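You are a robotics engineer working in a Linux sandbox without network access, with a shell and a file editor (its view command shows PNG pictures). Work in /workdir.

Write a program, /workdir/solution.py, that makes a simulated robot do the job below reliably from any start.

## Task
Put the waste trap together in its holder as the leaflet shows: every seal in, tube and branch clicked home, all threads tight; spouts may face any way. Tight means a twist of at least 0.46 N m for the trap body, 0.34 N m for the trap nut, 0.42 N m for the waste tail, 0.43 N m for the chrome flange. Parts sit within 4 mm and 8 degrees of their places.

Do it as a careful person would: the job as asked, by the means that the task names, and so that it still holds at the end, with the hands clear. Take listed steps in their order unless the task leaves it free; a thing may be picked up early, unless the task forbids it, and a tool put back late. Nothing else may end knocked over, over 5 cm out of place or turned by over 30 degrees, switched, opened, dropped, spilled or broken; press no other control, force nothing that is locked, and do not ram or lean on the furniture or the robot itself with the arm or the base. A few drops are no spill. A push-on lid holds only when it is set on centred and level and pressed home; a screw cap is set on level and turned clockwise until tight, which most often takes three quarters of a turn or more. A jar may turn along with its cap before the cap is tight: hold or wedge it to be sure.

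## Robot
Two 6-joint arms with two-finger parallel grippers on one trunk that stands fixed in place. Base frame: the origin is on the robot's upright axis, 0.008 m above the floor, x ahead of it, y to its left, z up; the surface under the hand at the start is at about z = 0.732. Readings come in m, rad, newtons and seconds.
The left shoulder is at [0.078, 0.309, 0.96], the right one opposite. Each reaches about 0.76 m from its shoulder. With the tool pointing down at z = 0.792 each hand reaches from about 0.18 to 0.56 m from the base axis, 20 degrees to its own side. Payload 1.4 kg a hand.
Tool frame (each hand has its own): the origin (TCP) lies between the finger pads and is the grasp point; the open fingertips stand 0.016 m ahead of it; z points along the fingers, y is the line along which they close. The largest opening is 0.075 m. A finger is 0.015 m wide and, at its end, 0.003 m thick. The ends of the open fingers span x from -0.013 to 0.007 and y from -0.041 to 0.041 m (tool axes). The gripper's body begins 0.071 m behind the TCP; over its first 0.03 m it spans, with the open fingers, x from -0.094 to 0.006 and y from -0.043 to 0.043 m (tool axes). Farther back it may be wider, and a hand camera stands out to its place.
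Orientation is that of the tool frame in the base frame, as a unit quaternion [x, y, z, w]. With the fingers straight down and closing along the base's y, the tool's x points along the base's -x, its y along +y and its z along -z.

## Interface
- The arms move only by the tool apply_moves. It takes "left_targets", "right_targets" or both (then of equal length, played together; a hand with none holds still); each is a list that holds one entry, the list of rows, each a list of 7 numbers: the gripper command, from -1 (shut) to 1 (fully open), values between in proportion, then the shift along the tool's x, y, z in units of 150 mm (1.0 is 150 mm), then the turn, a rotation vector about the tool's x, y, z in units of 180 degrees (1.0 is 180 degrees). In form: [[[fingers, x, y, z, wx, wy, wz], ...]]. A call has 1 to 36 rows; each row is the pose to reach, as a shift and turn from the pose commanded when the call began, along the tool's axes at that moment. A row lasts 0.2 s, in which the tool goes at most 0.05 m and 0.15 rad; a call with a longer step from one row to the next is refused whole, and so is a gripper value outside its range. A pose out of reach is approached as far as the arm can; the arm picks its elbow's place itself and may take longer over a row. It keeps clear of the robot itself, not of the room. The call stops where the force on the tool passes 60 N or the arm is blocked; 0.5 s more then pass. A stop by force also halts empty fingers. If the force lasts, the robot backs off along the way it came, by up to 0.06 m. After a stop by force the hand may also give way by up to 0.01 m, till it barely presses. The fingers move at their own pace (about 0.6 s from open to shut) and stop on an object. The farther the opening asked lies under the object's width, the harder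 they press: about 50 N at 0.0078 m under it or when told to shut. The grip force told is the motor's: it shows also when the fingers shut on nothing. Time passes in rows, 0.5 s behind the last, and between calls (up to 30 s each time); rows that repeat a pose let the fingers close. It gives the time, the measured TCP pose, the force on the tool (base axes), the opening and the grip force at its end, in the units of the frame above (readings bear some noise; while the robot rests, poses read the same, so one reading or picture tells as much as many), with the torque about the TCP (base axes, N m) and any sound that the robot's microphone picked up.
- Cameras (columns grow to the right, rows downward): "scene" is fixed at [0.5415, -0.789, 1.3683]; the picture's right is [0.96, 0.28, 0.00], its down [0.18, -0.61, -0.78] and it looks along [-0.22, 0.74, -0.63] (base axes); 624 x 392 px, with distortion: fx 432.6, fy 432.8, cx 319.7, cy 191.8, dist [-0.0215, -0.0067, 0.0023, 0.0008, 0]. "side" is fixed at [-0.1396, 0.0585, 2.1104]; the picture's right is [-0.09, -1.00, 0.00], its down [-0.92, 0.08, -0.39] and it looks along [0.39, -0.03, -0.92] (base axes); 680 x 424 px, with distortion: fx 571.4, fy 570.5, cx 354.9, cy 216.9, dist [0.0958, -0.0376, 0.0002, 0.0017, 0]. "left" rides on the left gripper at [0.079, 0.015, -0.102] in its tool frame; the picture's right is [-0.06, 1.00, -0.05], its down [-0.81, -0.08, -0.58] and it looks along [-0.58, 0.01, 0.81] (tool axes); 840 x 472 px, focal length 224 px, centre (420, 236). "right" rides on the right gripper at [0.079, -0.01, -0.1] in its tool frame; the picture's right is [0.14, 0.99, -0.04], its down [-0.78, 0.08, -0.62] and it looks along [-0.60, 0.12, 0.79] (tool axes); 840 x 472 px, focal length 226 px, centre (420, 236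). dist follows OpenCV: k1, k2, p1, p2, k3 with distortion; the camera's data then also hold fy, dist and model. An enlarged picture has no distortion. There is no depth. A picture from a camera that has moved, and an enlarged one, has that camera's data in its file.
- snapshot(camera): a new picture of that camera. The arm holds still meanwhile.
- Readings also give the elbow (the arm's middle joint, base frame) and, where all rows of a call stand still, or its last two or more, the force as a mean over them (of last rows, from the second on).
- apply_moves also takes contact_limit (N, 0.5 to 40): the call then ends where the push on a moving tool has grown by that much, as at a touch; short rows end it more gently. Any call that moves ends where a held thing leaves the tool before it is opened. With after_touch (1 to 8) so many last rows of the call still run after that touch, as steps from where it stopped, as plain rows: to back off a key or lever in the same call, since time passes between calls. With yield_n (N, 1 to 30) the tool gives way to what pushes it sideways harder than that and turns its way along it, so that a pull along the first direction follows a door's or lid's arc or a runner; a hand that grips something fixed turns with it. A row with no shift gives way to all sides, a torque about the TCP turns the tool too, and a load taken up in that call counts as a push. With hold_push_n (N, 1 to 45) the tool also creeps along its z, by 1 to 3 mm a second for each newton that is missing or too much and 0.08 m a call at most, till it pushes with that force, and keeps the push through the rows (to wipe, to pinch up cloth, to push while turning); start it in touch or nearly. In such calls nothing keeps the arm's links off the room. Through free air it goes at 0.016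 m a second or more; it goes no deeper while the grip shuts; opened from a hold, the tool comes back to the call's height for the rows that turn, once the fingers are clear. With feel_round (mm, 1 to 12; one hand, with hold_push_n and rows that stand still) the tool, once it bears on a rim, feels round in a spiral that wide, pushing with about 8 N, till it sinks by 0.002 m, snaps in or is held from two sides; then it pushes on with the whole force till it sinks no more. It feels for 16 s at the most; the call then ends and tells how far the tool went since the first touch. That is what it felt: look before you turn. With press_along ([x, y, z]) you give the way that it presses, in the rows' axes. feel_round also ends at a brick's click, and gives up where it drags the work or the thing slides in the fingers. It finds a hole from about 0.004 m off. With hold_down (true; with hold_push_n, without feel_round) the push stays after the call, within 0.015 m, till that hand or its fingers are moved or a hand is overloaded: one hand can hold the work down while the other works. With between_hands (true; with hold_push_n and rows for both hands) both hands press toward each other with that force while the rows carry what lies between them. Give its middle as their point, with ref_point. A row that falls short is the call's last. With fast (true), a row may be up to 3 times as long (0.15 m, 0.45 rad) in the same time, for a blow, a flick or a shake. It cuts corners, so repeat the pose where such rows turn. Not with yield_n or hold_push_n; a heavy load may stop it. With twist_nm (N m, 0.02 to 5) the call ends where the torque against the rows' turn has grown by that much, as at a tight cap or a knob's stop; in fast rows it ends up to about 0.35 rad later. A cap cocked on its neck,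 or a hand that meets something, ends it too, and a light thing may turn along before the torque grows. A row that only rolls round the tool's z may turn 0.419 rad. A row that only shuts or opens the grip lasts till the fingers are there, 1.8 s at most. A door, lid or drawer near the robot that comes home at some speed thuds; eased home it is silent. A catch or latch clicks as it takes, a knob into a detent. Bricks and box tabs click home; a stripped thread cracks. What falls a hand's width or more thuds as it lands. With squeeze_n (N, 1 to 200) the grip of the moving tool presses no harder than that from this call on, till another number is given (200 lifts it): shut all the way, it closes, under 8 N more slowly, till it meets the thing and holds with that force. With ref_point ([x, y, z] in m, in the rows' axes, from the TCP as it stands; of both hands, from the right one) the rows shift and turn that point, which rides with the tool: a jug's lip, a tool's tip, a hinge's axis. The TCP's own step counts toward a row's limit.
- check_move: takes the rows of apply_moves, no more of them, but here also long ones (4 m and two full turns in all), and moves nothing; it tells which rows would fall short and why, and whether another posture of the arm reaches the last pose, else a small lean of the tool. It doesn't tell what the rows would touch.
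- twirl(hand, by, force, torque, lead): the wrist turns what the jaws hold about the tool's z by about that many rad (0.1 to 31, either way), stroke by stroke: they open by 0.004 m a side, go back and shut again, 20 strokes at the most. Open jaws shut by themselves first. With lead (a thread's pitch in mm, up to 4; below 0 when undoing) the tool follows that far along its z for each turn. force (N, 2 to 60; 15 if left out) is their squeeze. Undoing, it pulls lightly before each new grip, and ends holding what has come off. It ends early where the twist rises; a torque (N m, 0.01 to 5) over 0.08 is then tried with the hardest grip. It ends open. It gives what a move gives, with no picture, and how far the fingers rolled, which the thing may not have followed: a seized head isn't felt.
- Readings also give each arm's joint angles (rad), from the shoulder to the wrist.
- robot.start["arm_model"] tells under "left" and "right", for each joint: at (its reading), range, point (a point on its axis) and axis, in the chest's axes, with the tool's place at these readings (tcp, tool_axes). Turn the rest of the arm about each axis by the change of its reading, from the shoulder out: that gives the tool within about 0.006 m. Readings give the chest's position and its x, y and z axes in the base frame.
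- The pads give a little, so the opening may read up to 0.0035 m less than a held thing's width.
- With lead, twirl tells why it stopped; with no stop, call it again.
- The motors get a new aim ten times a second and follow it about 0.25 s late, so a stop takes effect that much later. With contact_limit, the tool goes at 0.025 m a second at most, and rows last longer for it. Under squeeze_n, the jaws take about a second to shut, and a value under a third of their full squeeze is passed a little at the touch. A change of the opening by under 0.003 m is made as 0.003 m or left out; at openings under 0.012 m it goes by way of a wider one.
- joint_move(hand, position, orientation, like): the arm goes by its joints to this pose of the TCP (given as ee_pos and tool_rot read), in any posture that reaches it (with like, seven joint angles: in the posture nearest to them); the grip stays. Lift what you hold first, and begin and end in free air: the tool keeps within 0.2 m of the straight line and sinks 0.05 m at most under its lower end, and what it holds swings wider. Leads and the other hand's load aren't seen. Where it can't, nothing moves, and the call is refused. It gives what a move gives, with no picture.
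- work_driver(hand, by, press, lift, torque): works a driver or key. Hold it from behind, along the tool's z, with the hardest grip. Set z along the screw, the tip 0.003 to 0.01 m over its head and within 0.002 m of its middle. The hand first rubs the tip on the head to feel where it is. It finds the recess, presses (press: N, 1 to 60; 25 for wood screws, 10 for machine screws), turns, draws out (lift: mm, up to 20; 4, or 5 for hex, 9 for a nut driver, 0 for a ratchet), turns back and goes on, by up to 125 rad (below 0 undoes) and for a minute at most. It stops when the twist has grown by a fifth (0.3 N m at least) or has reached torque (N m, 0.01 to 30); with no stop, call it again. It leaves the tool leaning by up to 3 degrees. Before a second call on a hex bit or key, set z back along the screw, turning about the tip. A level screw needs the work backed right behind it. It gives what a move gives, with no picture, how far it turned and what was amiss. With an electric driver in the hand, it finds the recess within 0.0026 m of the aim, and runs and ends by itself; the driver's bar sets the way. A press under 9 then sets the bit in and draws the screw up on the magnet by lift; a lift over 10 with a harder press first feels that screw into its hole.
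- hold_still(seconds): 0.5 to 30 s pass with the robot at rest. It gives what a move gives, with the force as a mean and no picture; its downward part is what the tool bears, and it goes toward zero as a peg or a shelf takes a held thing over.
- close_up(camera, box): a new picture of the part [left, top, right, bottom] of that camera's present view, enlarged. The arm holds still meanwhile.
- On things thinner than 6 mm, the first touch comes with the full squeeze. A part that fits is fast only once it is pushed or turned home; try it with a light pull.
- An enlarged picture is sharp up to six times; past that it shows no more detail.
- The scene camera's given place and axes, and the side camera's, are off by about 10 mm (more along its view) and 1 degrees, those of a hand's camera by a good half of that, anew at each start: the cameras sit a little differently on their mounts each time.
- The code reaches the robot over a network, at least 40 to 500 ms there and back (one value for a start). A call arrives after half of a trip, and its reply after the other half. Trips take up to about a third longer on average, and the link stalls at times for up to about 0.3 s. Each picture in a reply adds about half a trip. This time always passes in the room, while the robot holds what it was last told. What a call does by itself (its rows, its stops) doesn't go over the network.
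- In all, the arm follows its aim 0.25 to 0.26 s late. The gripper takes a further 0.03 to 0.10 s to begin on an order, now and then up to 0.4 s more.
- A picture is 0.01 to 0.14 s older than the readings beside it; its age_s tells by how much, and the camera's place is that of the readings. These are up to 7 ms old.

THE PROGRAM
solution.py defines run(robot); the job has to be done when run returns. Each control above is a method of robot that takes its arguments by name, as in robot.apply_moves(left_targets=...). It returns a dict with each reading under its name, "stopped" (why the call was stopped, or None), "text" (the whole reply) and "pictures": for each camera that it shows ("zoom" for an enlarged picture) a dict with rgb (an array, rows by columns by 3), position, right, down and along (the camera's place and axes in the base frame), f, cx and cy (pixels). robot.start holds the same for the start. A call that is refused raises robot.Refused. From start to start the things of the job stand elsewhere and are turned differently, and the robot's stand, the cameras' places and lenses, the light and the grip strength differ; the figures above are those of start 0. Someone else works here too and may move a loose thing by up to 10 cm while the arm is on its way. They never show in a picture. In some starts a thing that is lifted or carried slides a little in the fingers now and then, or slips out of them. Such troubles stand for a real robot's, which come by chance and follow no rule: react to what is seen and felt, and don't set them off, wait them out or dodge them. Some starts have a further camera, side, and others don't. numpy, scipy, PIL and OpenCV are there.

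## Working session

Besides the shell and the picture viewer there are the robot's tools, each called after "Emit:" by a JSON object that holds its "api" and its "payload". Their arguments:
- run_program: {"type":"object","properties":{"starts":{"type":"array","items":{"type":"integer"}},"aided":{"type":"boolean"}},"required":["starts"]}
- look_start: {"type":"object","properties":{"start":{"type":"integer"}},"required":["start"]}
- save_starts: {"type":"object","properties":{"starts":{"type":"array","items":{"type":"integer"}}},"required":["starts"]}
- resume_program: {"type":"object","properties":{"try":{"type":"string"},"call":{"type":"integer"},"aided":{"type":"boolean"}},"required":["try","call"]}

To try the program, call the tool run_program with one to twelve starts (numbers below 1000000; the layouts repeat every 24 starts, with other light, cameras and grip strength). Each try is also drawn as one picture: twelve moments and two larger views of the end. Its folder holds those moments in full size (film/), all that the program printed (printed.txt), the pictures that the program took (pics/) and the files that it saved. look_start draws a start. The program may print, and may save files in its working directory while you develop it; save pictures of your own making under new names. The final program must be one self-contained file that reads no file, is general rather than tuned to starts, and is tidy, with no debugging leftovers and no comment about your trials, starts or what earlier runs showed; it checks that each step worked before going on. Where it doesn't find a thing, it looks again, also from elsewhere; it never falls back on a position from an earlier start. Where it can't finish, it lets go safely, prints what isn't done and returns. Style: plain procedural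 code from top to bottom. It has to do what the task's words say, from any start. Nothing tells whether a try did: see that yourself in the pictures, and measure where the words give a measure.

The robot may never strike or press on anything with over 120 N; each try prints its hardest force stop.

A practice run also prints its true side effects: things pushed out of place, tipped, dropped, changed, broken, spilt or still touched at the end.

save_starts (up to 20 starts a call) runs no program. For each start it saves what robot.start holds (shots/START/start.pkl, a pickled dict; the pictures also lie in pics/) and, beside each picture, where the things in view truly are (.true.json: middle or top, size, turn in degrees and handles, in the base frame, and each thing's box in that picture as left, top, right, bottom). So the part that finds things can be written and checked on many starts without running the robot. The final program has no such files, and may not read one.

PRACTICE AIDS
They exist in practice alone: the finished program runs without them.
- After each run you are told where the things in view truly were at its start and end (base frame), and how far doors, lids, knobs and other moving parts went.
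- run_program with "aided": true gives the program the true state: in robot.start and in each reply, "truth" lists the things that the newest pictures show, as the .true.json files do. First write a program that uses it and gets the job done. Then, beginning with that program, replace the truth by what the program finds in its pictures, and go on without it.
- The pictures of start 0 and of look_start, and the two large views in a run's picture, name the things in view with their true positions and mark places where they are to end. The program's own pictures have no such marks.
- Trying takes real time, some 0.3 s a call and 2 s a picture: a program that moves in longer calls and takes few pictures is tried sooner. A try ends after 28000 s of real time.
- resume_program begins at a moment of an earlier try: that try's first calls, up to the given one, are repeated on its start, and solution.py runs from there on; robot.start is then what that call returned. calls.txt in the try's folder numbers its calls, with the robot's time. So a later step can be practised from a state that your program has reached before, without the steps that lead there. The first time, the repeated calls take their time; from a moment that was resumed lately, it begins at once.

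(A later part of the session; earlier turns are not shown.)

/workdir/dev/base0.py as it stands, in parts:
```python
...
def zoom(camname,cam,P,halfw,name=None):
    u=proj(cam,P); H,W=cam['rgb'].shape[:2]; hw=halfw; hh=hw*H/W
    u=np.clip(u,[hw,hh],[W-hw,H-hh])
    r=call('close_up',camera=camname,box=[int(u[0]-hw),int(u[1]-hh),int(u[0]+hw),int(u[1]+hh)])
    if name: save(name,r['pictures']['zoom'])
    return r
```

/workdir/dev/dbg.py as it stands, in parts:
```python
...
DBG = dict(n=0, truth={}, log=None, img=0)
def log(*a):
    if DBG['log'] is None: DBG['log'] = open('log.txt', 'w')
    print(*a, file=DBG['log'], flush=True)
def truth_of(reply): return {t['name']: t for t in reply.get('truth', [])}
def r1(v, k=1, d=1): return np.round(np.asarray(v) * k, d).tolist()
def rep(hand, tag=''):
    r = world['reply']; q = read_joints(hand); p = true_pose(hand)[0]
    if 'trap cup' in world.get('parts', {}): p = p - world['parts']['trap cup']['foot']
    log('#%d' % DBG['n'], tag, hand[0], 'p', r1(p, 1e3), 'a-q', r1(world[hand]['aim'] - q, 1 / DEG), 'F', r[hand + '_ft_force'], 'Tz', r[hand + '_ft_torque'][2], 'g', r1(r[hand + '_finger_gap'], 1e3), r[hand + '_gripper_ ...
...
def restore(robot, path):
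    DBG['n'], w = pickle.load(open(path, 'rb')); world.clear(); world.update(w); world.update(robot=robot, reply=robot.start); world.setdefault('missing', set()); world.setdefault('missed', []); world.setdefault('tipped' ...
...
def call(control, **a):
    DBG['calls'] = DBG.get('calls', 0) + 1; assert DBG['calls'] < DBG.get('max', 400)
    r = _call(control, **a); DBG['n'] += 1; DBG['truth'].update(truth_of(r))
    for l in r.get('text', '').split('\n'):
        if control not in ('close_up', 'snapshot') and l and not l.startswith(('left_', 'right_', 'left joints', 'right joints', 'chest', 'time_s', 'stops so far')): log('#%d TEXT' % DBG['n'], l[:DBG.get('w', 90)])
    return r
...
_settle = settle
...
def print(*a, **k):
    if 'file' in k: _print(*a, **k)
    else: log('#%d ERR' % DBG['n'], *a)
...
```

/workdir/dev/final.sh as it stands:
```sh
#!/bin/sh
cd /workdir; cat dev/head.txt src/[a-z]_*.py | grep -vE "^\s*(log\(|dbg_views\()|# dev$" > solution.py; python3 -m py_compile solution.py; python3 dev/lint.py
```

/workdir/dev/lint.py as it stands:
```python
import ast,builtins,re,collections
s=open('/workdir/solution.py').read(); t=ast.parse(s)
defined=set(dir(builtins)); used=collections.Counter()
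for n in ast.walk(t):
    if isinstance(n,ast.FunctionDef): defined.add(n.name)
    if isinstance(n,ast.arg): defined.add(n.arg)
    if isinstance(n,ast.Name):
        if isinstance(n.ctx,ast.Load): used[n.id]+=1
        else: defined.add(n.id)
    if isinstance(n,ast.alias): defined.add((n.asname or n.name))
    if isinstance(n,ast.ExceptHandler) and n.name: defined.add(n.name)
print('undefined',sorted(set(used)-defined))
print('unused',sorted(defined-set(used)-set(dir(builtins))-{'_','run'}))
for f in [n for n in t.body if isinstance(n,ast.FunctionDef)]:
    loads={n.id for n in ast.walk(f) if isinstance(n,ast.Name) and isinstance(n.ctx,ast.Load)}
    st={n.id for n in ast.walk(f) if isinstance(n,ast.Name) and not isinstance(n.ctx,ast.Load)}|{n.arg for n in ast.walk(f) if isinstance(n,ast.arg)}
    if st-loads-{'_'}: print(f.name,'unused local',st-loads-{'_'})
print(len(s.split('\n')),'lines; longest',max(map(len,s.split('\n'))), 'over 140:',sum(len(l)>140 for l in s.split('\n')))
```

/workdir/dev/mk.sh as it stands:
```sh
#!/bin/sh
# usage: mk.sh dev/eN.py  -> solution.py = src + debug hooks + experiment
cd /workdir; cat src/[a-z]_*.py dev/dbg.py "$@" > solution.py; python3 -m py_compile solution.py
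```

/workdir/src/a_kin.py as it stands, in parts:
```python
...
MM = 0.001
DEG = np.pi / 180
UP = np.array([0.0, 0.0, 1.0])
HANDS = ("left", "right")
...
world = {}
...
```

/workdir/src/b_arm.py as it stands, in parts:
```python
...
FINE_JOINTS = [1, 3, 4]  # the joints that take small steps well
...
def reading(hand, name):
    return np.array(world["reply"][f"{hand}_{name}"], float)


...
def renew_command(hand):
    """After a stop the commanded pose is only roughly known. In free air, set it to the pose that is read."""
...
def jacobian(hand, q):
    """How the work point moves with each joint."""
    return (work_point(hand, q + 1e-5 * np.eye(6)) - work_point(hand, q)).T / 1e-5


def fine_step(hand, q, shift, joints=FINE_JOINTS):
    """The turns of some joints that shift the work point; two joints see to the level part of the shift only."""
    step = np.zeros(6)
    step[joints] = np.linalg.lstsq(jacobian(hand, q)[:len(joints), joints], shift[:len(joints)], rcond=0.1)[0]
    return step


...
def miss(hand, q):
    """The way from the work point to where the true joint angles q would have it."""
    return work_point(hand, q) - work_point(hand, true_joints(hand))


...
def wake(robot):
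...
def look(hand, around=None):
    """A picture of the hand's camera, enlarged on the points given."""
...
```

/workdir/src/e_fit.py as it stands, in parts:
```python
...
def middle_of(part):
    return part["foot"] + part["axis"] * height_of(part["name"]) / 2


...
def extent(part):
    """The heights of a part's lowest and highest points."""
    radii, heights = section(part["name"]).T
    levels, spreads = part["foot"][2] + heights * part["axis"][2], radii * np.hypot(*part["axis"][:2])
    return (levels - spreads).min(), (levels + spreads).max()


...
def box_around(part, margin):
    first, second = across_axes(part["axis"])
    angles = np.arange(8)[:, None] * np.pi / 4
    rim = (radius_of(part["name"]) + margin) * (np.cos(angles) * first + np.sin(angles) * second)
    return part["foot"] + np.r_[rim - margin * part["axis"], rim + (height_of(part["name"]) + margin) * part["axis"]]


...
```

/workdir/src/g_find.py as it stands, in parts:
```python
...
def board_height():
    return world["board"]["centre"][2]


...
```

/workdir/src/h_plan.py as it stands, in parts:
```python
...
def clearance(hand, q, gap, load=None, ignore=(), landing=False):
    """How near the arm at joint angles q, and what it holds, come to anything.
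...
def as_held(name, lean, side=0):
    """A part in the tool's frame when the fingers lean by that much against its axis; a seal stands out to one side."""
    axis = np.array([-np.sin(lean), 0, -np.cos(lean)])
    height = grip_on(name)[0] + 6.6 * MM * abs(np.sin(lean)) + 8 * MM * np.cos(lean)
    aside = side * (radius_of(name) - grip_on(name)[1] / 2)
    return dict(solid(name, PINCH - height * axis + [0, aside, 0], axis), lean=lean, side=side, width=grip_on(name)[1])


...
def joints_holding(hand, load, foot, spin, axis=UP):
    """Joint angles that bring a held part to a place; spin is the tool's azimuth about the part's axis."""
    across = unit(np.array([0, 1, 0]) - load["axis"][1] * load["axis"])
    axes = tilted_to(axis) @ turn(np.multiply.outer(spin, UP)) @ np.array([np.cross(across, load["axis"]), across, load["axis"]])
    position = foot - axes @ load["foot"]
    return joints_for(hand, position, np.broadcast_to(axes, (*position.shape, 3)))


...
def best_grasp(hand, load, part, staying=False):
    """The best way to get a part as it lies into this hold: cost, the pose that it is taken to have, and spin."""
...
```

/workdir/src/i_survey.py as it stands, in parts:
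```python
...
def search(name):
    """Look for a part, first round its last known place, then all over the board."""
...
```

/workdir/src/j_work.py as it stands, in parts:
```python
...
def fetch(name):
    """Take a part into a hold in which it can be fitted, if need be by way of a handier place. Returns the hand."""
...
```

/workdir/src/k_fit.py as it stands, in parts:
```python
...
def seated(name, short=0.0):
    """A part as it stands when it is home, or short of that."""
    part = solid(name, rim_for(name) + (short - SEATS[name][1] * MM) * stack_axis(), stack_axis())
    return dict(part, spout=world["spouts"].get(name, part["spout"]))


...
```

View /workdir/dev/a.png

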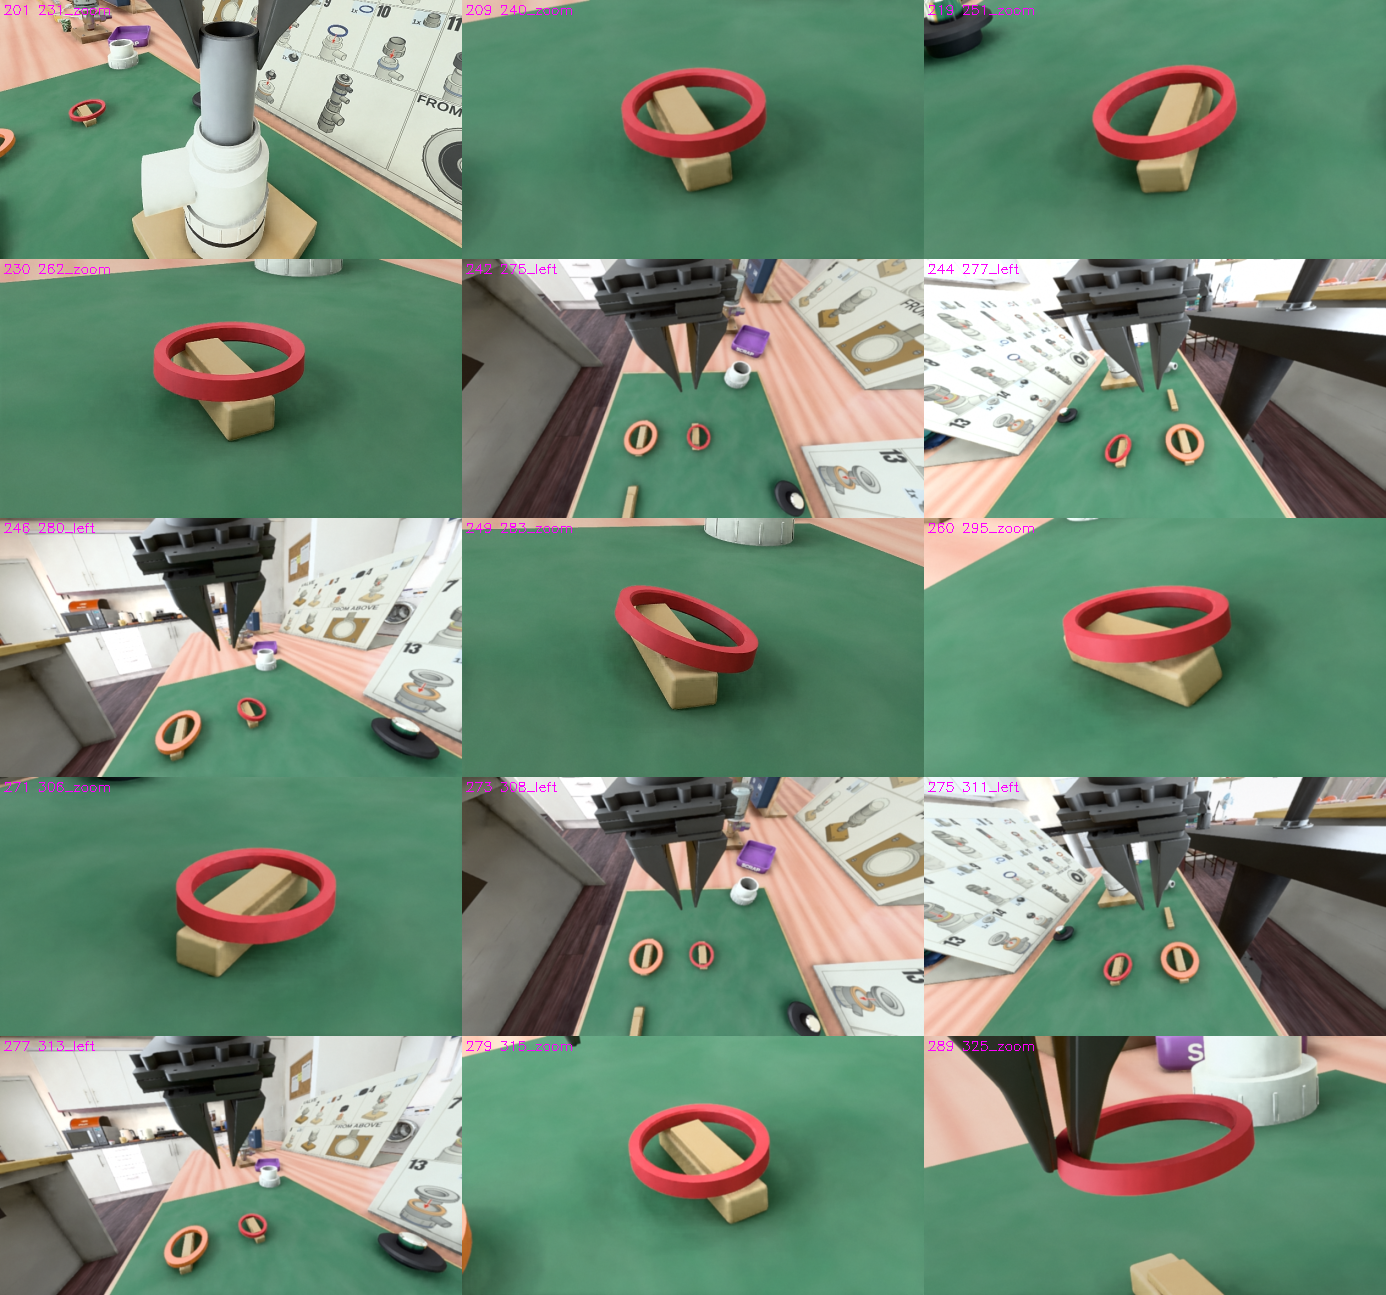

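```bash
cd /workdir && sed -n 200,220p runs/067_start233/calls.txt | tr '\n' ';'; cat src/z_main.py; cat src/f_cal.py | sed -n 1,140p; cat dev/e22.py
```

```text
200 424.6 s apply_moves;201 424.7 s close_up;202 425.9 s apply_moves;203 426.9 s apply_moves;204 427.9 s apply_moves;205 430.5 s apply_moves;206 432.3 s apply_moves;207 436.4 s apply_moves;208 440.0 s apply_moves;209 440.1 s close_up;210 441.6 s apply_moves;211 442.7 s apply_moves;212 443.7 s apply_moves;213 444.9 s apply_moves;214 445.8 s apply_moves;215 446.9 s apply_moves;216 447.8 s apply_moves;217 449.5 s apply_moves;218 455.6 s apply_moves;219 455.7 s close_up;220 457.2 s apply_moves;

def run(robot):
    wake(robot)
    try:
        survey()
        for name in SEATS:
            fit(name)
        print("The trap is put together.")
    except (RuntimeError, robot.Refused) as trouble:
        print(f"Stopped: {trouble}. Not done: {', '.join(name for name in SEATS if name not in world['fitted'])}.")
    if "parts" in world:
        try:
            free_hands()
            for hand in HANDS:
                park(hand)
        except (RuntimeError, robot.Refused) as trouble:
            print(f"The hands are not clear: {trouble}.")


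# ---------------------------------------------------------------- self-calibration

# Poses from which the left hand looks over the board: x, y, z, azimuth, lean. The right hand mirrors them.
SURVEY_POSES = [(0.33, 0.33, 0.96, 5, 0), (0.40, 0.36, 0.93, 80, -25), (0.47, 0.20, 0.93, 45, 25),
                (0.38, 0.10, 0.91, 55, -15), (0.27, 0.12, 0.90, -15, 0), (0.41, 0.03, 0.91, -30, 10),
                (0.52, 0.15, 0.97, -25, 30), (0.50, 0.10, 0.90, 10, 50), (0.43, 0.20, 0.91, -110, -20), (0.50, 0.36, 0.93, -60, 20)]
PARK = np.array([0.9, -0.1, 1.75, 1.3, 0.0, 0.0])
# An arm's fit: six joint offsets (degrees), its camera's shift (mm) and turn (degrees), and the sag of three joints.
FIT_SPREAD = np.array([2.0] * 6 + [0.3] * 3 + [0.6] * 3 + [0.6] * 3)
FINGER_OUTLINE = np.array([(6.6, 16.3, -31.3), (6.4, 7.6, -10.3), (6.6, 2.4, 16.3), (5.6, 0, 16.5), (-6.3, 0, 15.8),
                           (-31, 0.8, -12)]) * MM


def park_joints(hand):
    return PARK * [SIDE[hand], 1, 1, 1, 1, 1]


def survey_joints(hand, pose):
    x, y, z, azimuth, lean = pose
    return joints_for(hand, np.array([x, y * SIDE[hand], z]), tool_axes(azimuth * SIDE[hand] * DEG, lean * DEG))


def clear_of_hand(view):
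    """A mask of the pixels that do not show the camera's own hand."""
    position, axes, _ = arm_at(view["hand"], view["q"])
    outline = np.array([[0.007, 0.05, 0.025], [0.01, 0.075, -0.06], [0.01, 0.075, -0.14]])
    outline = project(view, position + np.r_[outline, outline[::-1] * [1, -1, 1]] @ axes.T)
    return cv2.fillPoly(np.ones(view["rgb"].shape[:2], np.uint8), [np.int32(outline)], 0)


def features(view):
    gray, mask = cv2.cvtColor(view["rgb"], cv2.COLOR_RGB2GRAY), clear_of_hand(view)
    points, codes = cv2.SIFT_create(2000, contrastThreshold=0.015, enable_precise_upscale=True).detectAndCompute(gray, mask)
    flat = (np.array([point.pt for point in points]) - view["centre"]) / view["f"]
    return np.c_[flat, np.ones(len(flat))], np.sqrt(codes / codes.sum(1, keepdims=True))


def shared_features(views):
    """Pairs of sight lines, in their cameras' axes, that two views have of one spot."""
    found, pairs = [features(view) for view in views], []
    for i, (lines_i, codes_i) in enumerate(found):
        for j, (lines_j, codes_j) in enumerate(found[:i]):
            distance = 2 - 2 * codes_i @ codes_j.T
            best, (first, second) = distance.argmin(1), np.partition(distance, 1, axis=1)[:, :2].T
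            good = (first < 0.62 * second) & (distance.argmin(0)[best] == np.arange(len(best)))
            a, b = lines_i[good], lines_j[best[good]]
            near = np.abs(miss_angles(views[i], views[j], unit(a), unit(b))) < 9 * DEG
            if near.sum() < 20:
                continue
            _, agree = cv2.findEssentialMat(a[near, :2], b[near, :2], np.eye(3), cv2.RANSAC, 0.999, 1.2 / views[i]["f"])
            if agree is not None and agree.sum() >= 15:
                chosen = np.flatnonzero(near)[agree.ravel() > 0]
                chosen = chosen[::1 + len(chosen) // 80]
                pairs.append((i, j, unit(a[chosen]), unit(b[chosen])))
    return pairs


def miss_angles(one, other, a, b):
    """By what angle sight lines of two views miss each other."""
    base, a, b = unit(other["place"] - one["place"]), a @ one["axes"].T, b @ other["axes"].T
    normal_a, normal_b = np.cross(base, a), np.cross(base, b)
    return (normal_a * b).sum(1) / np.sqrt((normal_a ** 2).sum(1) + (normal_b ** 2).sum(1) + 1e-3)


def robust_fit(residuals, start, spread, scales, step=1e-3):
    """Gauss-Newton with a prior about the start and a Cauchy loss whose scale shrinks."""
    values = np.array(start, float)
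    for scale in scales:
        now = residuals(values)
        slopes = np.transpose([(residuals(values + step * e) - now) / step for e in np.eye(len(values))])
        weighted = slopes / (1 + (now / scale) ** 2)[:, None]
        values = values - np.linalg.solve(weighted.T @ slopes + np.diag(spread ** -2.0),
                                          weighted.T @ now + (values - start) / spread ** 2)
    return values


def finger_edges(hand, q, gap):
    position, axes, _ = arm_at(hand, q)
    sides = np.diff(FINGER_OUTLINE, axis=0)
    counts = np.ceil(np.linalg.norm(sides, axis=1) / (1.4 * MM)).astype(int)
    shares = np.concatenate([(np.arange(count) + 0.5) / count for count in counts])[:, None]
    directions = np.repeat(sides, counts, axis=0)
    points = np.repeat(FINGER_OUTLINE[:-1], counts, axis=0) + shares * directions + [0, gap / 2, 0]
    return position + np.r_[points, points * [1, -1, 1]] @ axes.T, unit(np.r_[directions, directions * [1, -1, 1]]) @ axes.T


def calibrate_mount(view):
    """Find where a camera sits on its hand from the fingers' outline in its picture."""
    hand = view["hand"]
    position, axes, _ = arm_at(hand, view["q"])
    points, directions = finger_edges(hand, view["q"], view["gap"])
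    rough = rough_shift(view, points, directions, 22 * MM, 20 * MM)
    shift, _, share = fit_edges([(view, points + rough, directions)], position + rough, 5 * MM, 0.6 * DEG)
    if share > 0.6:
        world[hand]["fit"][6:9] -= (rough + shift) @ axes / MM
    return share > 0.6


def calibrate(views):
    """Fit both arms' joint errors and camera mounts so that the sight lines of all views meet."""
    pairs = shared_features(views)

    def residuals(values):
        for view in views:
            locate_camera(view, values.reshape(2, -1)[HANDS.index(view["hand"])])
        return np.concatenate([miss_angles(views[i], views[j], a, b) for i, j, a, b in pairs]) / (0.25 * DEG)

    start = np.concatenate([world[hand]["fit"] for hand in HANDS])
    values = robust_fit(residuals, start, np.tile(FIT_SPREAD, 2), [10, 5, 3, 2, 1, 0.7, 0.5, 0.5])
    for hand, fit in zip(HANDS, values.reshape(2, -1)):
        world[hand]["fit"] = fit
    return np.median(np.abs(residuals(values)))
CASES = {44: ('041_start44', 63, 'black cup seal', 'left'), 138: ('046_start138', 63, 'black cup seal', 'right'), 63: ('042_start63', 251, 'red pipe seal', 'left'),
         68: ('043_start68', 225, 'red pipe seal', 'left'), 116: ('043_start116', 638, 'orange sink seal', 'left')}
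def run(robot):
    s = int(os.getcwd().split('start')[-1])
    if s == 201:
        setup(robot); hand = 'left'; name = world['fitted'].pop(); hover_over_trap(hand, name)
    elif s == 212:
        restore(robot, '/workdir/dev/w212.pkl'); DBG.update(max=150, verbose=1, w=200); DBG['truth'].update(truth_of(robot.start)); hand, name = 'left', 'black cup seal'
        for h in HANDS: world[h].update(aim=read_joints(h), stopped=True, load=None, gap=float(reading(h, 'finger_gap')))
        hand = min(HANDS, key=lambda h: np.linalg.norm(true_pose(h)[0] - rim_for(name))); log(hand); renew_command(hand)
    else:
        t, ck, name, hand = CASES[s]
        restore(robot, '/workdir/runs/%s/ck%d.pkl' % (t, ck)); DBG.update(max=150, verbose=0, w=200); DBG['truth'].update(truth_of(robot.start))
        world.setdefault('washer on bar', True)
        for h in HANDS: world[h].update(aim=read_joints(h), stopped=True, load=None, gap=float(reading(h, 'finger_gap')))
        [world[h].setdefault('gamma', 1.0) for h in HANDS]; renew_command(hand)
    def pk(hand, tag):
        look_at_joint(hand, seated(name, SEATS[name][1] * MM)); return rel(name)
    DBG['peek'] = pk
    try: on = is_on_trap(hand, name)
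    except RuntimeError as e: on = e
    log(on, sits_well(world['parts'][name]), 't', world['reply']['time_s'] - robot.start['time_s'])
```

```bash
cd /workdir && cat > dev/e23.py <<'EOF'
def setup23(robot, s, fitted):
    restore(robot, '/workdir/dev/w%d.pkl' % s); DBG.update(max=170, verbose=0, w=200); DBG['truth'].update(truth_of(robot.start))
    world.setdefault('washer on bar', True)
    for n in fitted:
        world['spouts'][n] = world['parts'][n]['spout']; world['parts'][n] = seated(n); world['fitted'].append(n)
    for h in HANDS:
        world[h].update(load=None, gap=float(reading(h, 'finger_gap'))); renew_command(h)
_command = command
def command(hand, waypoints, **k):
    if not len(waypoints) and k.get('grip') == 0 and DBG.get('name') in world['parts']:
        look(hand, box_around(world['parts'][DBG['name']], .008)); rep(hand, 'before')
        r = _command(hand, waypoints, **k); look(hand, box_around(world['parts'][DBG['name']], .008)); rep(hand, 'after'); return r
    return _command(hand, waypoints, **k)
_see_part = see_part
def see_part(hand, name):
    p = _see_part(hand, name); t = DBG['truth'].get(name, {})
    log('#%d seen' % DBG['n'], r1(middle_of(p), 1e3), 'over board', r1(extent(p)[0] - board_height(), 1e3), r1(p['axis'], 1, 2), 'T', t.get('centre'), t.get('tilt')); return p
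def run(robot):
    s = int(os.getcwd().split('start')[-1])
    if s == 233: setup23(robot, s, ('black cup seal', 'trap body', 'dip tube')); name = 'red pipe seal'
    if s == 229: setup23(robot, s, ('black cup seal', 'trap body')); name = 'dip tube'
    DBG['name'] = name; log('fit', r1(world['left']['fit']))
    for _ in range(3):
        try:
            if name in world['missing']: search(name)
            fetch(name); break
        except RuntimeError as e: print(e)
EOF
sh dev/mk.sh dev/e23.py
```

```text
(no output)
```

Emit:
{"api": "resume_program", "payload": {"try": "067_start233", "call": 207, "aided": true}}

```text
start 233: the program ran to its end; ended at 485 s after 33 calls; force stops 0; side effects: st taper is still touched; picture: runs/069_start233/film.png
truly, at the start (base frame, m): black cup seal middle [0.427, 0.116, 0.757], turned -104.0 degrees; red pipe seal middle [0.547, 0.188, 0.757], turned 79.0 degrees; yellow slip ring middle [0.341, -0.227, 0.757], turned -82.0 degrees; blue washer middle [0.409, -0.341, 0.757], turned 76.0 degrees; overflow collar middle [0.484, -0.344, 0.757], turned 33.0 degrees; orange sink seal middle [0.452, 0.213, 0.758], turned -104.0 degrees; basin stopper middle [0.648, 0.076, 0.761], turned -136.0 degrees; trap body middle [0.448, -0.239, 0.779], turned -77.0 degrees; dip tube middle [0.539, 0.111, 0.763], turned -97.0 degrees; trap nut middle [0.364, -0.136, 0.759], turned 15.0 degrees; hose branch middle [0.386, -0.018, 0.775], turned 112.0 degrees; waste tail middle [0.671, 0.287, 0.768], turned -89.0 degrees; chrome flange middle [0.257, -0.336, 0.761], turned 41.0 degrees; green work board middle [0.481, -0.027, 0.749], turned -104.0 degrees; trap cup middle [0.523, -0.038, 0.773], turned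 -104.0 degrees
truly, at the end (base frame, m): black cup seal middle [0.523, -0.038, 0.785], turned -155.0 degrees; red pipe seal middle [0.545, 0.185, 0.788], turned 80.0 degrees; yellow slip ring middle [0.341, -0.227, 0.757], turned -82.0 degrees; blue washer middle [0.409, -0.341, 0.757], turned 76.0 degrees; overflow collar middle [0.484, -0.344, 0.757], turned 33.0 degrees; orange sink seal middle [0.452, 0.213, 0.758], turned -104.0 degrees; basin stopper middle [0.648, 0.076, 0.761], turned -136.0 degrees; trap body middle [0.514, -0.03, 0.819], turned 139.0 degrees; dip tube middle [0.523, -0.038, 0.86], turned -109.0 degrees; trap nut middle [0.364, -0.136, 0.759], turned 15.0 degrees; hose branch middle [0.386, -0.018, 0.775], turned 112.0 degrees; waste tail middle [0.671, 0.287, 0.768], turned -89.0 degrees; chrome flange middle [0.257, -0.336, 0.761], turned 41.0 degrees; trap cup middle [0.523, -0.038, 0.773], turned -106.0 degrees; green work board middle [0.481, -0.027, 0.749], turned -104.0 degrees; scrap tray middle [0.778, 0.404, 0.747], turned -46.0 degrees
```

Emit:
{"api": "resume_program", "payload": {"try": "067_start229", "call": 173, "aided": true}}

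```text
start 229: the program ran to its end; ended at 412 s after 19 calls; force stops 0; side effects: none; picture: runs/070_start229/film.png
truly, at the start (base frame, m): black cup seal middle [0.416, 0.184, 0.753], turned -86.0 degrees; red pipe seal middle [0.505, 0.292, 0.753], turned -93.0 degrees; yellow slip ring middle [0.439, -0.172, 0.753], turned 103.0 degrees; blue washer middle [0.539, -0.256, 0.753], turned 79.0 degrees; overflow collar middle [0.646, -0.24, 0.753], turned -20.0 degrees; orange sink seal middle [0.407, 0.283, 0.754], turned -92.0 degrees; basin stopper middle [0.544, 0.335, 0.756], turned 169.0 degrees; trap body middle [0.392, 0.077, 0.775], turned 122.0 degrees; dip tube middle [0.661, 0.191, 0.759], turned 166.0 degrees; trap nut middle [0.462, -0.068, 0.755], turned -145.0 degrees; hose branch middle [0.538, 0.17, 0.771], turned -95.0 degrees; waste tail middle [0.474, 0.407, 0.764], turned 2.0 degrees; chrome flange middle [0.477, -0.234, 0.757], turned 123.0 degrees; green work board middle [0.511, 0.065, 0.745], turned -86.0 degrees; trap cup middle [0.554, 0.068, 0.769], turned -86.0 degrees; numbered head middle [0.59, 0.654, 0.841], turned -86.0 degrees
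truly, at the end (base frame, m): black cup seal middle [0.554, 0.068, 0.781], turned -46.0 degrees; red pipe seal middle [0.505, 0.292, 0.753], turned -93.0 degrees; yellow slip ring middle [0.439, -0.172, 0.753], turned 103.0 degrees; blue washer middle [0.539, -0.256, 0.753], turned 79.0 degrees; overflow collar middle [0.646, -0.24, 0.753], turned -20.0 degrees; orange sink seal middle [0.407, 0.283, 0.754], turned -92.0 degrees; basin stopper middle [0.544, 0.335, 0.756], turned 169.0 degrees; trap body middle [0.56, 0.059, 0.815], turned -55.0 degrees; dip tube middle [0.691, 0.188, 0.748], turned 4.0 degrees; trap nut middle [0.462, -0.068, 0.755], turned -145.0 degrees; hose branch middle [0.538, 0.17, 0.771], turned -95.0 degrees; waste tail middle [0.474, 0.407, 0.764], turned 2.0 degrees; chrome flange middle [0.477, -0.234, 0.757], turned 123.0 degrees; trap cup middle [0.554, 0.068, 0.769], turned -88.0 degrees; leaflet middle [0.813, 0.084, 0.865], turned -86.0 degrees; green work board middle [0.511, 0.065, 0.745], turned -86.0 degrees
```

```bash
cd /workdir && sh dev/final.sh >/dev/null; cat runs/069_start233/log.txt | cut -c1-220; echo; cat runs/070_start229/log.txt | cut -c1-220; cat > dev/pq.py <<'EOF'
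# pq.py cols scale run[:a-b] ... : all pictures of (resumed) runs
import sys,glob,cv2,numpy as np,os
cols,sc=int(sys.argv[1]),float(sys.argv[2]); fs=[]
for a in sys.argv[3:]:
    run,_,r=a.partition(':'); f=sorted([f for f in glob.glob('/workdir/runs/%s/pics/*zoom.png'%run)],key=lambda f:int(os.path.basename(f).split('_')[0]))
    fs+=f[int(r.split(',')[0]):int(r.split(',')[1]) if r.split(',')[1] else None] if r else f
ims=[cv2.resize(cv2.imread(f),(int(840*sc),int(472*sc)),interpolation=cv2.INTER_AREA)[::-1,::-1] for f in fs]
H,W=ims[0].shape[:2]; g=np.zeros((-(-len(ims)//cols)*H,cols*W,3),np.uint8)
for k,i in enumerate(ims):
    y,x=k//cols*H,k%cols*W; g[y:y+H,x:x+W]=i; cv2.putText(g,os.path.basename(fs[k])[:-9],(x+3,y+14),0,.45,(255,0,255),1)
cv2.imwrite('/workdir/dev/a.png',g); print(len(fs))
EOF
python3 dev/pq.py 3 0.5 069_start233 070_start229
```

```text
fit [-1.3, 0.7, -0.6, -1.0, 0.4, -0.2, -1.9, 3.7, 3.1, -0.4, -0.1, 0.3, -0.0, 1.9, 2.9]
#2 PICK red pipe seal left lean 40 -1 t 438
#4 seen [547.3, 179.6, 751.4] over board 7.7 [0.01, -0.01, 1.0] T [0.547, 0.188, 0.757] 0
  settle 6 [5.8, -1.7, 7.8] [2.5, 0.7, 4.1]
#12 ERR the grasp missed the red pipe seal
#12 PICK red pipe seal left lean 40 1 t 451
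#14 seen [546.1, 177.4, 751.4] over board 7.7 [0.01, 0.01, 1.0] T [0.547, 0.188, 0.757] 0
  settle 6 [1.0, 0.4, 4.2] [1.4, -0.7, 4.4]
#22 ERR the grasp missed the red pipe seal
#22 PICK red pipe seal right lean 52 1 t 467
#25 seen [546.7, 175.5, 748.8] over board 5.1 [0.01, -0.0, 1.0] T [0.546, 0.188, 0.757] 0
  settle 2 [1.5, 0.6, 9.0] [-0.7, 0.6, 0.8]
#29 before r p [35.2, 206.7, 21.9] a-q [-0.2, 0.9, 0.3, -0.1, 0.1, 0.5] F [-0.5, -0.1, 0.1] Tz -0.01 g 14.6 0.1  
#31 after r p [35.2, 207.1, 21.8] a-q [-0.2, 0.8, 0.4, -0.1, 0.2, 0.3] F [0.6, 0.9, 0.4] Tz 0.0 g 3.1 55.0  
#33 picked gap 3.1 off [0.0, -1.0, 0.7] [-0.2, -2.8, 0.4]

fit [0.1, 0.1, -0.3, -0.9, 2.1, 0.0, -6.7, 0.5, -1.3, -0.1, -0.4, 0.6, 0.4, 1.8, 3.1]
#2 PICK dip tube left lean -35 0 t 379
#4 seen [671.2, 199.7, 752.3] over board -2.0 [-0.01, 1.0, -0.01] T [0.67, 0.191, 0.759] 90
#4 ERR the dip tube cannot be gripped as planned
#4 PICK dip tube left lean 65 0 t 386
#6 seen [672.9, 199.5, 752.8] over board -1.4 [-0.02, 1.0, -0.01] T [0.67, 0.191, 0.759] 90
  settle 6 [1.9, -0.0, 5.5] [1.0, 0.1, 2.0]
#14 before l p [114.2, 146.9, 25.9] a-q [0.0, 1.0, 1.5, 0.9, -0.1, -0.2] F [0.0, 0.7, 1.0] Tz 0.01 g 47.0 0.1  
#16 after l p [118.0, 143.7, 32.5] a-q [-0.0, 1.2, 1.3, 2.2, 1.5, 0.4] F [0.6, 0.5, 4.6] Tz 0.01 g 0.0 39.4  
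#17 ERR the grasp missed the dip tube
#17 PICK dip tube left lean 65 0 t 407
#19 seen [692.6, 197.1, 744.2] over board -12.3 [-0.04, 1.0, -0.07] T [0.691, 0.188, 0.748] 90
#19 ERR the dip tube cannot be gripped as planned
12
```

View /workdir/dev/a.png

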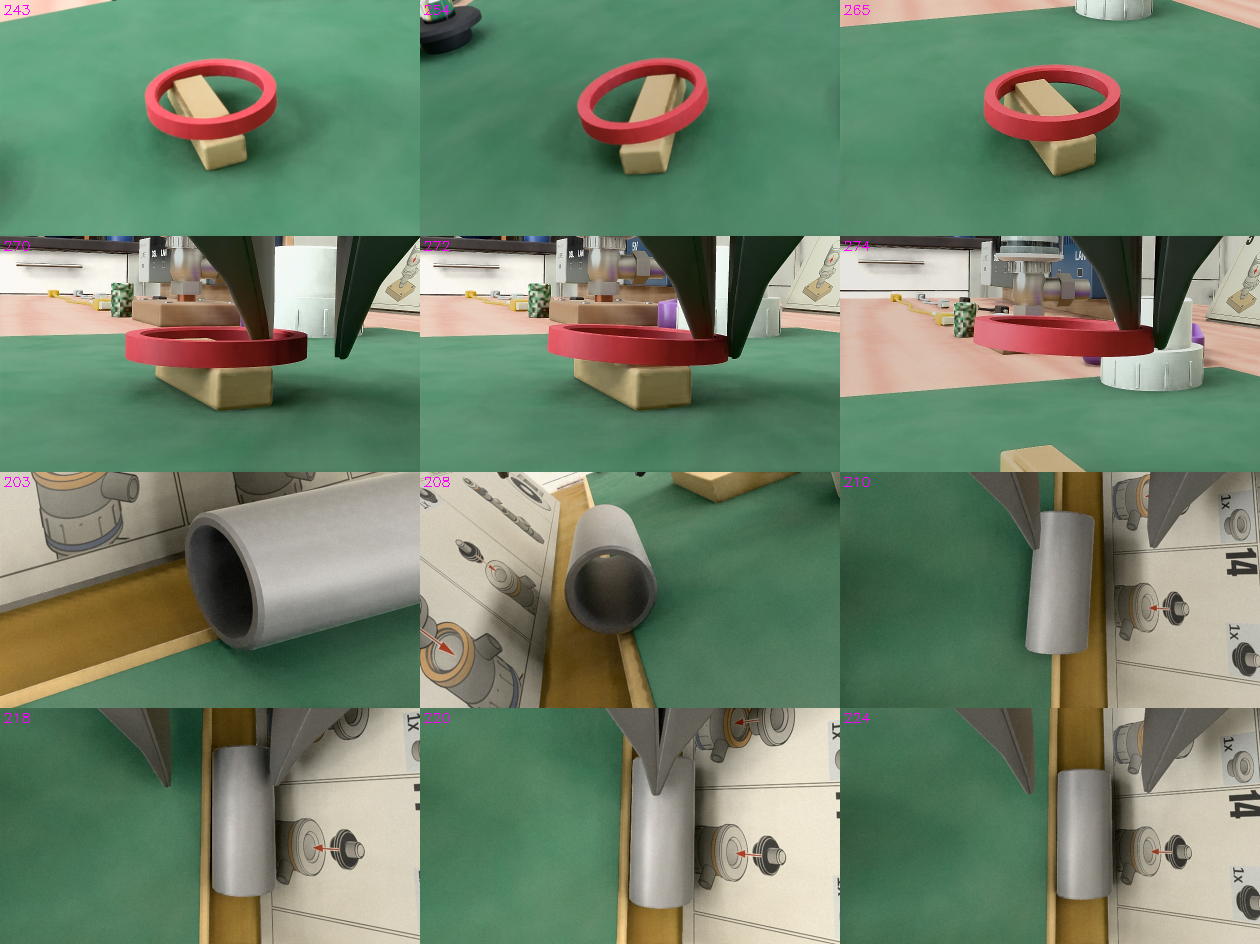

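```bash
cd /workdir && cat dev/ld.py; cat > dev/u40.py <<'EOF'
exec(open('/workdir/dev/ld.py').read())
import types
start=pickle.load(open('/workdir/shots/233/start.pkl','rb')); wake(types.SimpleNamespace(start=start))
world.update(pickle.load(open('/workdir/dev/w233.pkl','rb'))[1])
for n in ('black cup seal', 'trap body', 'dip tube'):
    world['spouts'][n] = world['parts'][n]['spout']; world['parts'][n] = seated(n); world['fitted'].append(n)
name='red pipe seal'; part=world['parts'][name]
for hand,lean,side in (('left',40,-1),('left',40,1),('right',52,1),('left',30,1),('left',20,1),('left',10,1)):
    load=as_held(name,lean*DEG,side); c,pose,spin=best_grasp(hand,load,part); q=joints_holding(hand,load,pose['foot'],spin,pose['axis'])
    J=jacobian(hand,q); U,S,V=np.linalg.svd(J[:,FINE_JOINTS])
    print(hand,lean,side,round(c,2),np.round(q/DEG),np.round(S,3),np.round(U[:,2],2),'achieved',np.round(J@fine_step(hand,q,-4*MM*UP)/MM,1),'clear',np.round(clearance(hand,q,.014,None,[name])/MM,1))
EOF
python3 dev/u40.py; grep -n "fine_step\|FINE_JOINTS" src/*.py
```

```text
import glob,pickle,sys,os
for _f in sorted(glob.glob('/workdir/src/[a-y]_*.py')): exec(compile(open(_f).read(),_f,'exec'))
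np.set_printoptions(precision=3,suppress=True,linewidth=200)
def load(run,name='data.pkl'):
    d=pickle.load(open(f'/workdir/runs/{run}/{name}','rb')); world.clear(); world.update(d['world']); return d
def mont(out,ims,cols,sc=1,labels=None):
    ims=[cv2.resize(i,None,fx=sc,fy=sc,interpolation=cv2.INTER_AREA) for i in ims]
    H=max(i.shape[0] for i in ims);W=max(i.shape[1] for i in ims)
    g=np.zeros((-(-len(ims)//cols)*H,cols*W,3),np.uint8)
    for k,i in enumerate(ims):
        y,x=k//cols*H,k%cols*W; g[y:y+i.shape[0],x:x+i.shape[1]]=i
        cv2.putText(g,str(labels[k] if labels else k),(x+3,y+14),0,.45,(255,0,255),1)
    cv2.imwrite(out,g[:,:,::-1])
def draw(view,parts,others=(),im=None,col=(255,0,0),rad=1):
    im=view['rgb'].copy() if im is None else im
    P,_=group_edges(parts,view,others)
    for u in project(view,P): cv2.circle(im,(int(round(u[0]*16)),int(round(u[1]*16))),rad*16 if rad else 6,col,-1,cv2.LINE_AA,4)
    return im
def tsolid(t):
    c=np.array([*t['centre'][:2],t['foot_top_z'][0]])
    if t['name'] in('trap body','hose branch','overflow collar'): c=c-heading(t['yaw']*DEG)*(t['size'][0]-t['size'][1])/2
    return solid(t['name'],c)
def unpack(v):
    if v['rgb'].ndim<3: v['rgb']=cv2.imdecode(v['rgb'],1)
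    return v
sys.path.insert(0,'/workdir/dev'); import truth as TR, time
def survey_data(s):
    d=load(f'008_start{s}'); f=pickle.load(open(f'/workdir/runs/008_start{s}/fit.pkl','rb'))
    for h in HANDS: world[h]['fit']=f[h]
    T=TR.truth(s); T.update(d['truth'])
    return [locate_camera(unpack(v)) for v in d['views']],T
def rigid(A,B,scale=False):
    a,b=A.mean(0),B.mean(0); U,S,Vt=np.linalg.svd((B-b).T@(A-a)); D=np.eye(len(a)); D[-1,-1]=np.linalg.det(U@Vt); R=U@D@Vt
    k=(S*np.diag(D)).sum()/((A-a)**2).sum() if scale else 1
    return k*R,b-k*R@a
def top_map(views,parts,area=None):
    area=world['board']['area'] if area is None else area; z=board_height()+.014
    w=view_weights(views,area,z)**2; w/=w.sum(0)+1e-6; im=np.uint8(sum(a[...,None]*from_above(v,v['rgb'],area,z) for v,a in zip(views,w)))
    u=lambda p:tuple(int(x) for x in np.round((p[:2]-area[0])/CELL)[::-1])
    for p in parts:
        if abs(p['axis'][2])>.7: cv2.circle(im,u(p['foot']),int(radius_of(p['name'])/CELL)+2,(255,0,255),1)
        else: cv2.line(im,u(p['foot']),u(p['foot']+p['axis']*height_of(p['name'])),(255,0,0),2)
        if p['spout'].any(): cv2.line(im,u(p['foot']),u(p['foot']+.05*p['spout']),(255,0,0),2)
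        if 'bar' in p: cv2.line(im,u(p['foot']-.035*p['bar']),u(p['foot']+.035*p['bar']),(255,0,0),1)
        cv2.putText(im,p['name'].split()[0 if p['name'] in RINGS else -1][:4]+'%.0f'%(100*p.get('score',0)),u(middle_of(p)+[.045,-.035,0]),0,.5,(255,255,0),1)
    return im
def found(s):
    world.clear(); world.update(pickle.load(open(f'/workdir/runs/008_start{s}/world.pkl','rb')))
    world['bars']=[p for p in world['parts'].values() if p['name'] in RINGS]
    for h in HANDS: world[h]['load']=None

def rays(view, pixels):
    flat = (np.asarray(pixels, float) - view["centre"]) / view["f"]
    return unit(np.concatenate([flat, np.ones_like(flat[..., :1])], -1)) @ view["axes"].T


left 40 -1 1.97 [-23.  60.  67.  54.  40. -92.] [0.515 0.219 0.155] [ 0.57  0.81 -0.16] achieved [ 0.  0. -4.] clear 3.4
left 40 1 2.01 [ -5.  57.  72.  48. -40.  86.] [0.517 0.216 0.154] [ 0.15 -0.97 -0.18] achieved [-0. -0. -4.] clear 3.1
right 52 1 2.18 [43. 75. 48.  5.  1. -1.] [0.726 0.174 0.124] [-0.67 -0.66  0.34] achieved [ 0.  0. -4.] clear 3.1
left 30 1 1.82 [ -9.  56.  72.  48. -30.  82.] [0.519 0.22  0.169] [ 0.05 -0.99 -0.14] achieved [-0. -0. -4.] clear 3.4
left 20 1 1.68 [-12.  57.  69.  50. -20.  79.] [0.52  0.223 0.178] [-0.13 -0.99 -0.06] achieved [ 0. -0. -4.] clear 3.6
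left 10 1 1.75 [-16.  59.  65.  55. -10.  84.] [0.518 0.227 0.179] [-0.32 -0.95  0.04] achieved [-0.  0. -4.] clear 3.5
src/b_arm.py:10:FINE_JOINTS = [1, 3, 4]  # the joints that take small steps well
src/b_arm.py:127:def fine_step(hand, q, shift, joints=FINE_JOINTS):
src/b_arm.py:139:        other = path - spared + [fine_step(hand, q, jacobian(hand, q) @ step) for q, step in zip(path, spared)]
src/b_arm.py:189:        joints = FINE_JOINTS[1:] if is_at(hand, q, np.inf, upward) else FINE_JOINTS
src/b_arm.py:190:        step = np.clip(fine_step(hand, true_joints(hand), miss(hand, q), joints), -1.5 * DEG, 1.5 * DEG)
src/j_work.py:212:        go(hand, [clear + fine_step(hand, clear, ahead * true_pose(hand)[1][:, 2] * [1, 1, 0]), hover], speed=0.5)
```

```bash
cd /workdir && cat > dev/e24.py <<'EOF'
_settle2 = settle
def settle(hand, q, s=1.2, u=1.6, tries=4):
    for k in range(tries + 3):
        _settle(hand, q, s, u, 1); rep(hand, 'miss %s' % r1(miss(hand, q), -1e3))
        if k in (0, 5, 8): look(hand, box_around(world['parts'][DBG['name']], .008))
    look(hand); call('snapshot', camera='scene')
    raise KeyError('end')
EOF
sh dev/mk.sh dev/e23.py dev/e24.py
```

```text
(no output)
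```

Emit:
{"api": "resume_program", "payload": {"try": "067_start233", "call": 207, "aided": true}}

```text
start 233: the program crashed; ended at 454 s after 20 calls; force stops 0; side effects: st board is still touched; picture: runs/071_start233/film.png
truly, at the start (base frame, m): black cup seal middle [0.427, 0.116, 0.757], turned -104.0 degrees; red pipe seal middle [0.547, 0.188, 0.757], turned 79.0 degrees; yellow slip ring middle [0.341, -0.227, 0.757], turned -82.0 degrees; blue washer middle [0.409, -0.341, 0.757], turned 76.0 degrees; overflow collar middle [0.484, -0.344, 0.757], turned 33.0 degrees; orange sink seal middle [0.452, 0.213, 0.758], turned -104.0 degrees; basin stopper middle [0.648, 0.076, 0.761], turned -136.0 degrees; trap body middle [0.448, -0.239, 0.779], turned -77.0 degrees; dip tube middle [0.539, 0.111, 0.763], turned -97.0 degrees; trap nut middle [0.364, -0.136, 0.759], turned 15.0 degrees; hose branch middle [0.386, -0.018, 0.775], turned 112.0 degrees; waste tail middle [0.671, 0.287, 0.768], turned -89.0 degrees; chrome flange middle [0.257, -0.336, 0.761], turned 41.0 degrees; green work board middle [0.481, -0.027, 0.749], turned -104.0 degrees; trap cup middle [0.523, -0.038, 0.773], turned -104.0 degrees
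truly, at the end (base frame, m): red pipe seal middle [0.547, 0.188, 0.757], turned 79.0 degrees; yellow slip ring middle [0.341, -0.227, 0.757], turned -82.0 degrees; blue washer middle [0.409, -0.341, 0.757], turned 76.0 degrees; overflow collar middle [0.484, -0.344, 0.757], turned 33.0 degrees; orange sink seal middle [0.452, 0.213, 0.758], turned -104.0 degrees; basin stopper middle [0.648, 0.076, 0.761], turned -136.0 degrees; trap body middle [0.514, -0.03, 0.819], turned 139.0 degrees; dip tube middle [0.523, -0.038, 0.86], turned -109.0 degrees; trap nut middle [0.364, -0.136, 0.759], turned 15.0 degrees; hose branch middle [0.386, -0.018, 0.775], turned 112.0 degrees; waste tail middle [0.671, 0.287, 0.768], turned -89.0 degrees; chrome flange middle [0.257, -0.336, 0.761], turned 41.0 degrees; green work board middle [0.481, -0.027, 0.749], turned -104.0 degrees; trap cup middle [0.523, -0.038, 0.773], turned -106.0 degrees; scrap tray middle [0.778, 0.404, 0.747], turned -46.0 degrees; leaflet middle [0.768, -0.104, 0.869], turned -104.0 degrees
Traceback (most recent call last):
  File "solution.py", line 2442, in run
    fetch(name); break
    ~~~~~^^^^^^
  File "solution.py", line 1793, in fetch
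    pick(hand, load)
    ~~~~^^^^^^^^^^^^
  File "solution.py", line 2382, in pick
    log('#%d PICK' % DBG['n'], load['name'], hand, 'lean %d' % round(load['lean'] / DEG), load['side'], 't %d' % world['reply']['time_s']); _pick(hand, load); l = world[hand]['load']
                                                                                                                                            ~~~~~^^^^^^^^^^^^
  File "solution.py", line 1692, in pick
    settle(hand, path[-1], 1.8, 0.8 if is_soft(name) else 1.5, 6)
    ~~~~~~^^^^^^^^^^^^^^^^^^^^^^^^^^^^^^^^^^^^^^^^^^^^^^^^^^^^^^^
  File "solution.py", line 2450, in settle
    raise KeyError('end')
KeyError: 'end'
```

```bash
cd /workdir && sh dev/final.sh >/dev/null; cat runs/071_start233/log.txt | cut -c1-200; python3 - <<'EOF'
import cv2,glob,numpy as np
f=sorted(glob.glob('/workdir/runs/071_start233/pics/*.png')); print(f[-6:])
z=[x for x in f if 'zoom' in x][-1]; s=[x for x in f if 'scene' in x][-1]
film=cv2.imread('/workdir/runs/071_start233/film.png')[600:,:]
a=cv2.resize(cv2.imread(z)[::-1,::-1],(640,360)); b=cv2.resize(cv2.imread(s)[20:200,200:520],(640,360))
cv2.imwrite('/workdir/dev/a.png',np.vstack([np.hstack([a,b]),film]))
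EOF
```

```text
fit [-1.3, 0.7, -0.6, -1.0, 0.4, -0.2, -1.9, 3.7, 3.1, -0.4, -0.1, 0.3, -0.0, 1.9, 2.9]
#2 PICK red pipe seal left lean 40 -1 t 438
#4 seen [547.7, 179.3, 751.1] over board 7.4 [0.01, -0.01, 1.0] T [0.547, 0.188, 0.757] 0
#7 miss [2.1, -1.8, 3.9] l p [11.6, 228.6, 28.9] a-q [-0.0, 1.4, -0.5, 0.8, 0.5, 0.1] F [-3.1, 1.4, 1.9] Tz -0.01 g 14.3 0.1  
#9 miss [2.5, -1.6, 4.0] l p [12.0, 228.8, 29.1] a-q [0.0, 1.4, 0.4, 0.1, 0.4, 0.1] F [-0.7, 0.9, 1.6] Tz -0.02 g 14.3 0.3  
#10 miss [2.5, -1.5, 4.3] l p [12.1, 228.8, 29.3] a-q [0.1, 1.7, 0.7, 0.4, 0.4, 0.3] F [-0.4, -1.0, 2.1] Tz -0.03 g 14.3 0.0  
#11 miss [2.7, 0.4, 4.3] l p [12.3, 230.6, 29.2] a-q [0.2, 2.1, 0.6, 0.6, -0.3, 0.4] F [-2.1, -1.5, 4.1] Tz -0.01 g 14.6 0.5  
#12 miss [2.9, 0.1, 4.3] l p [12.5, 230.3, 29.2] a-q [0.2, 2.4, 0.8, 0.7, -0.9, 0.4] F [-1.4, -0.8, 5.7] Tz 0.02 g 14.3 0.2  
#13 miss [2.6, 0.4, 4.3] l p [12.2, 230.7, 29.2] a-q [0.2, 2.8, 0.8, 0.9, -1.2, 0.3] F [-0.7, -0.6, 6.8] Tz -0.01 g 14.6 0.4  
#15 miss [3.3, 0.2, 4.5] l p [12.8, 230.5, 29.5] a-q [0.2, 2.9, 1.2, 0.7, -1.6, 0.4] F [-0.8, -0.1, 6.0] Tz 0.02 g 14.3 0.1  
#16 miss [3.0, -0.2, 4.1] l p [12.5, 230.0, 29.0] a-q [0.2, 3.4, 1.1, 1.1, -2.1, 0.4] F [-0.1, -2.2, 7.4] Tz 0.0 g 14.3 0.0  
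#17 miss [2.3, 0.0, 4.1] l p [11.8, 230.3, 29.0] a-q [0.3, 3.7, 1.2, 1.1, -2.7, 0.4] F [-2.0, -0.4, 9.8] Tz -0.07 g 14.6 0.8  
['/workdir/runs/071_start233/pics/244_zoom.png', '/workdir/runs/071_start233/pics/248_zoom.png', '/workdir/runs/071_start233/pics/254_zoom.png', '/workdir/runs/071_start233/pics/258_zoom.png', '/workdir/runs/071_start233/pics/259_left.png', '/workdir/runs/071_start233/pics/260_scene.png']
```

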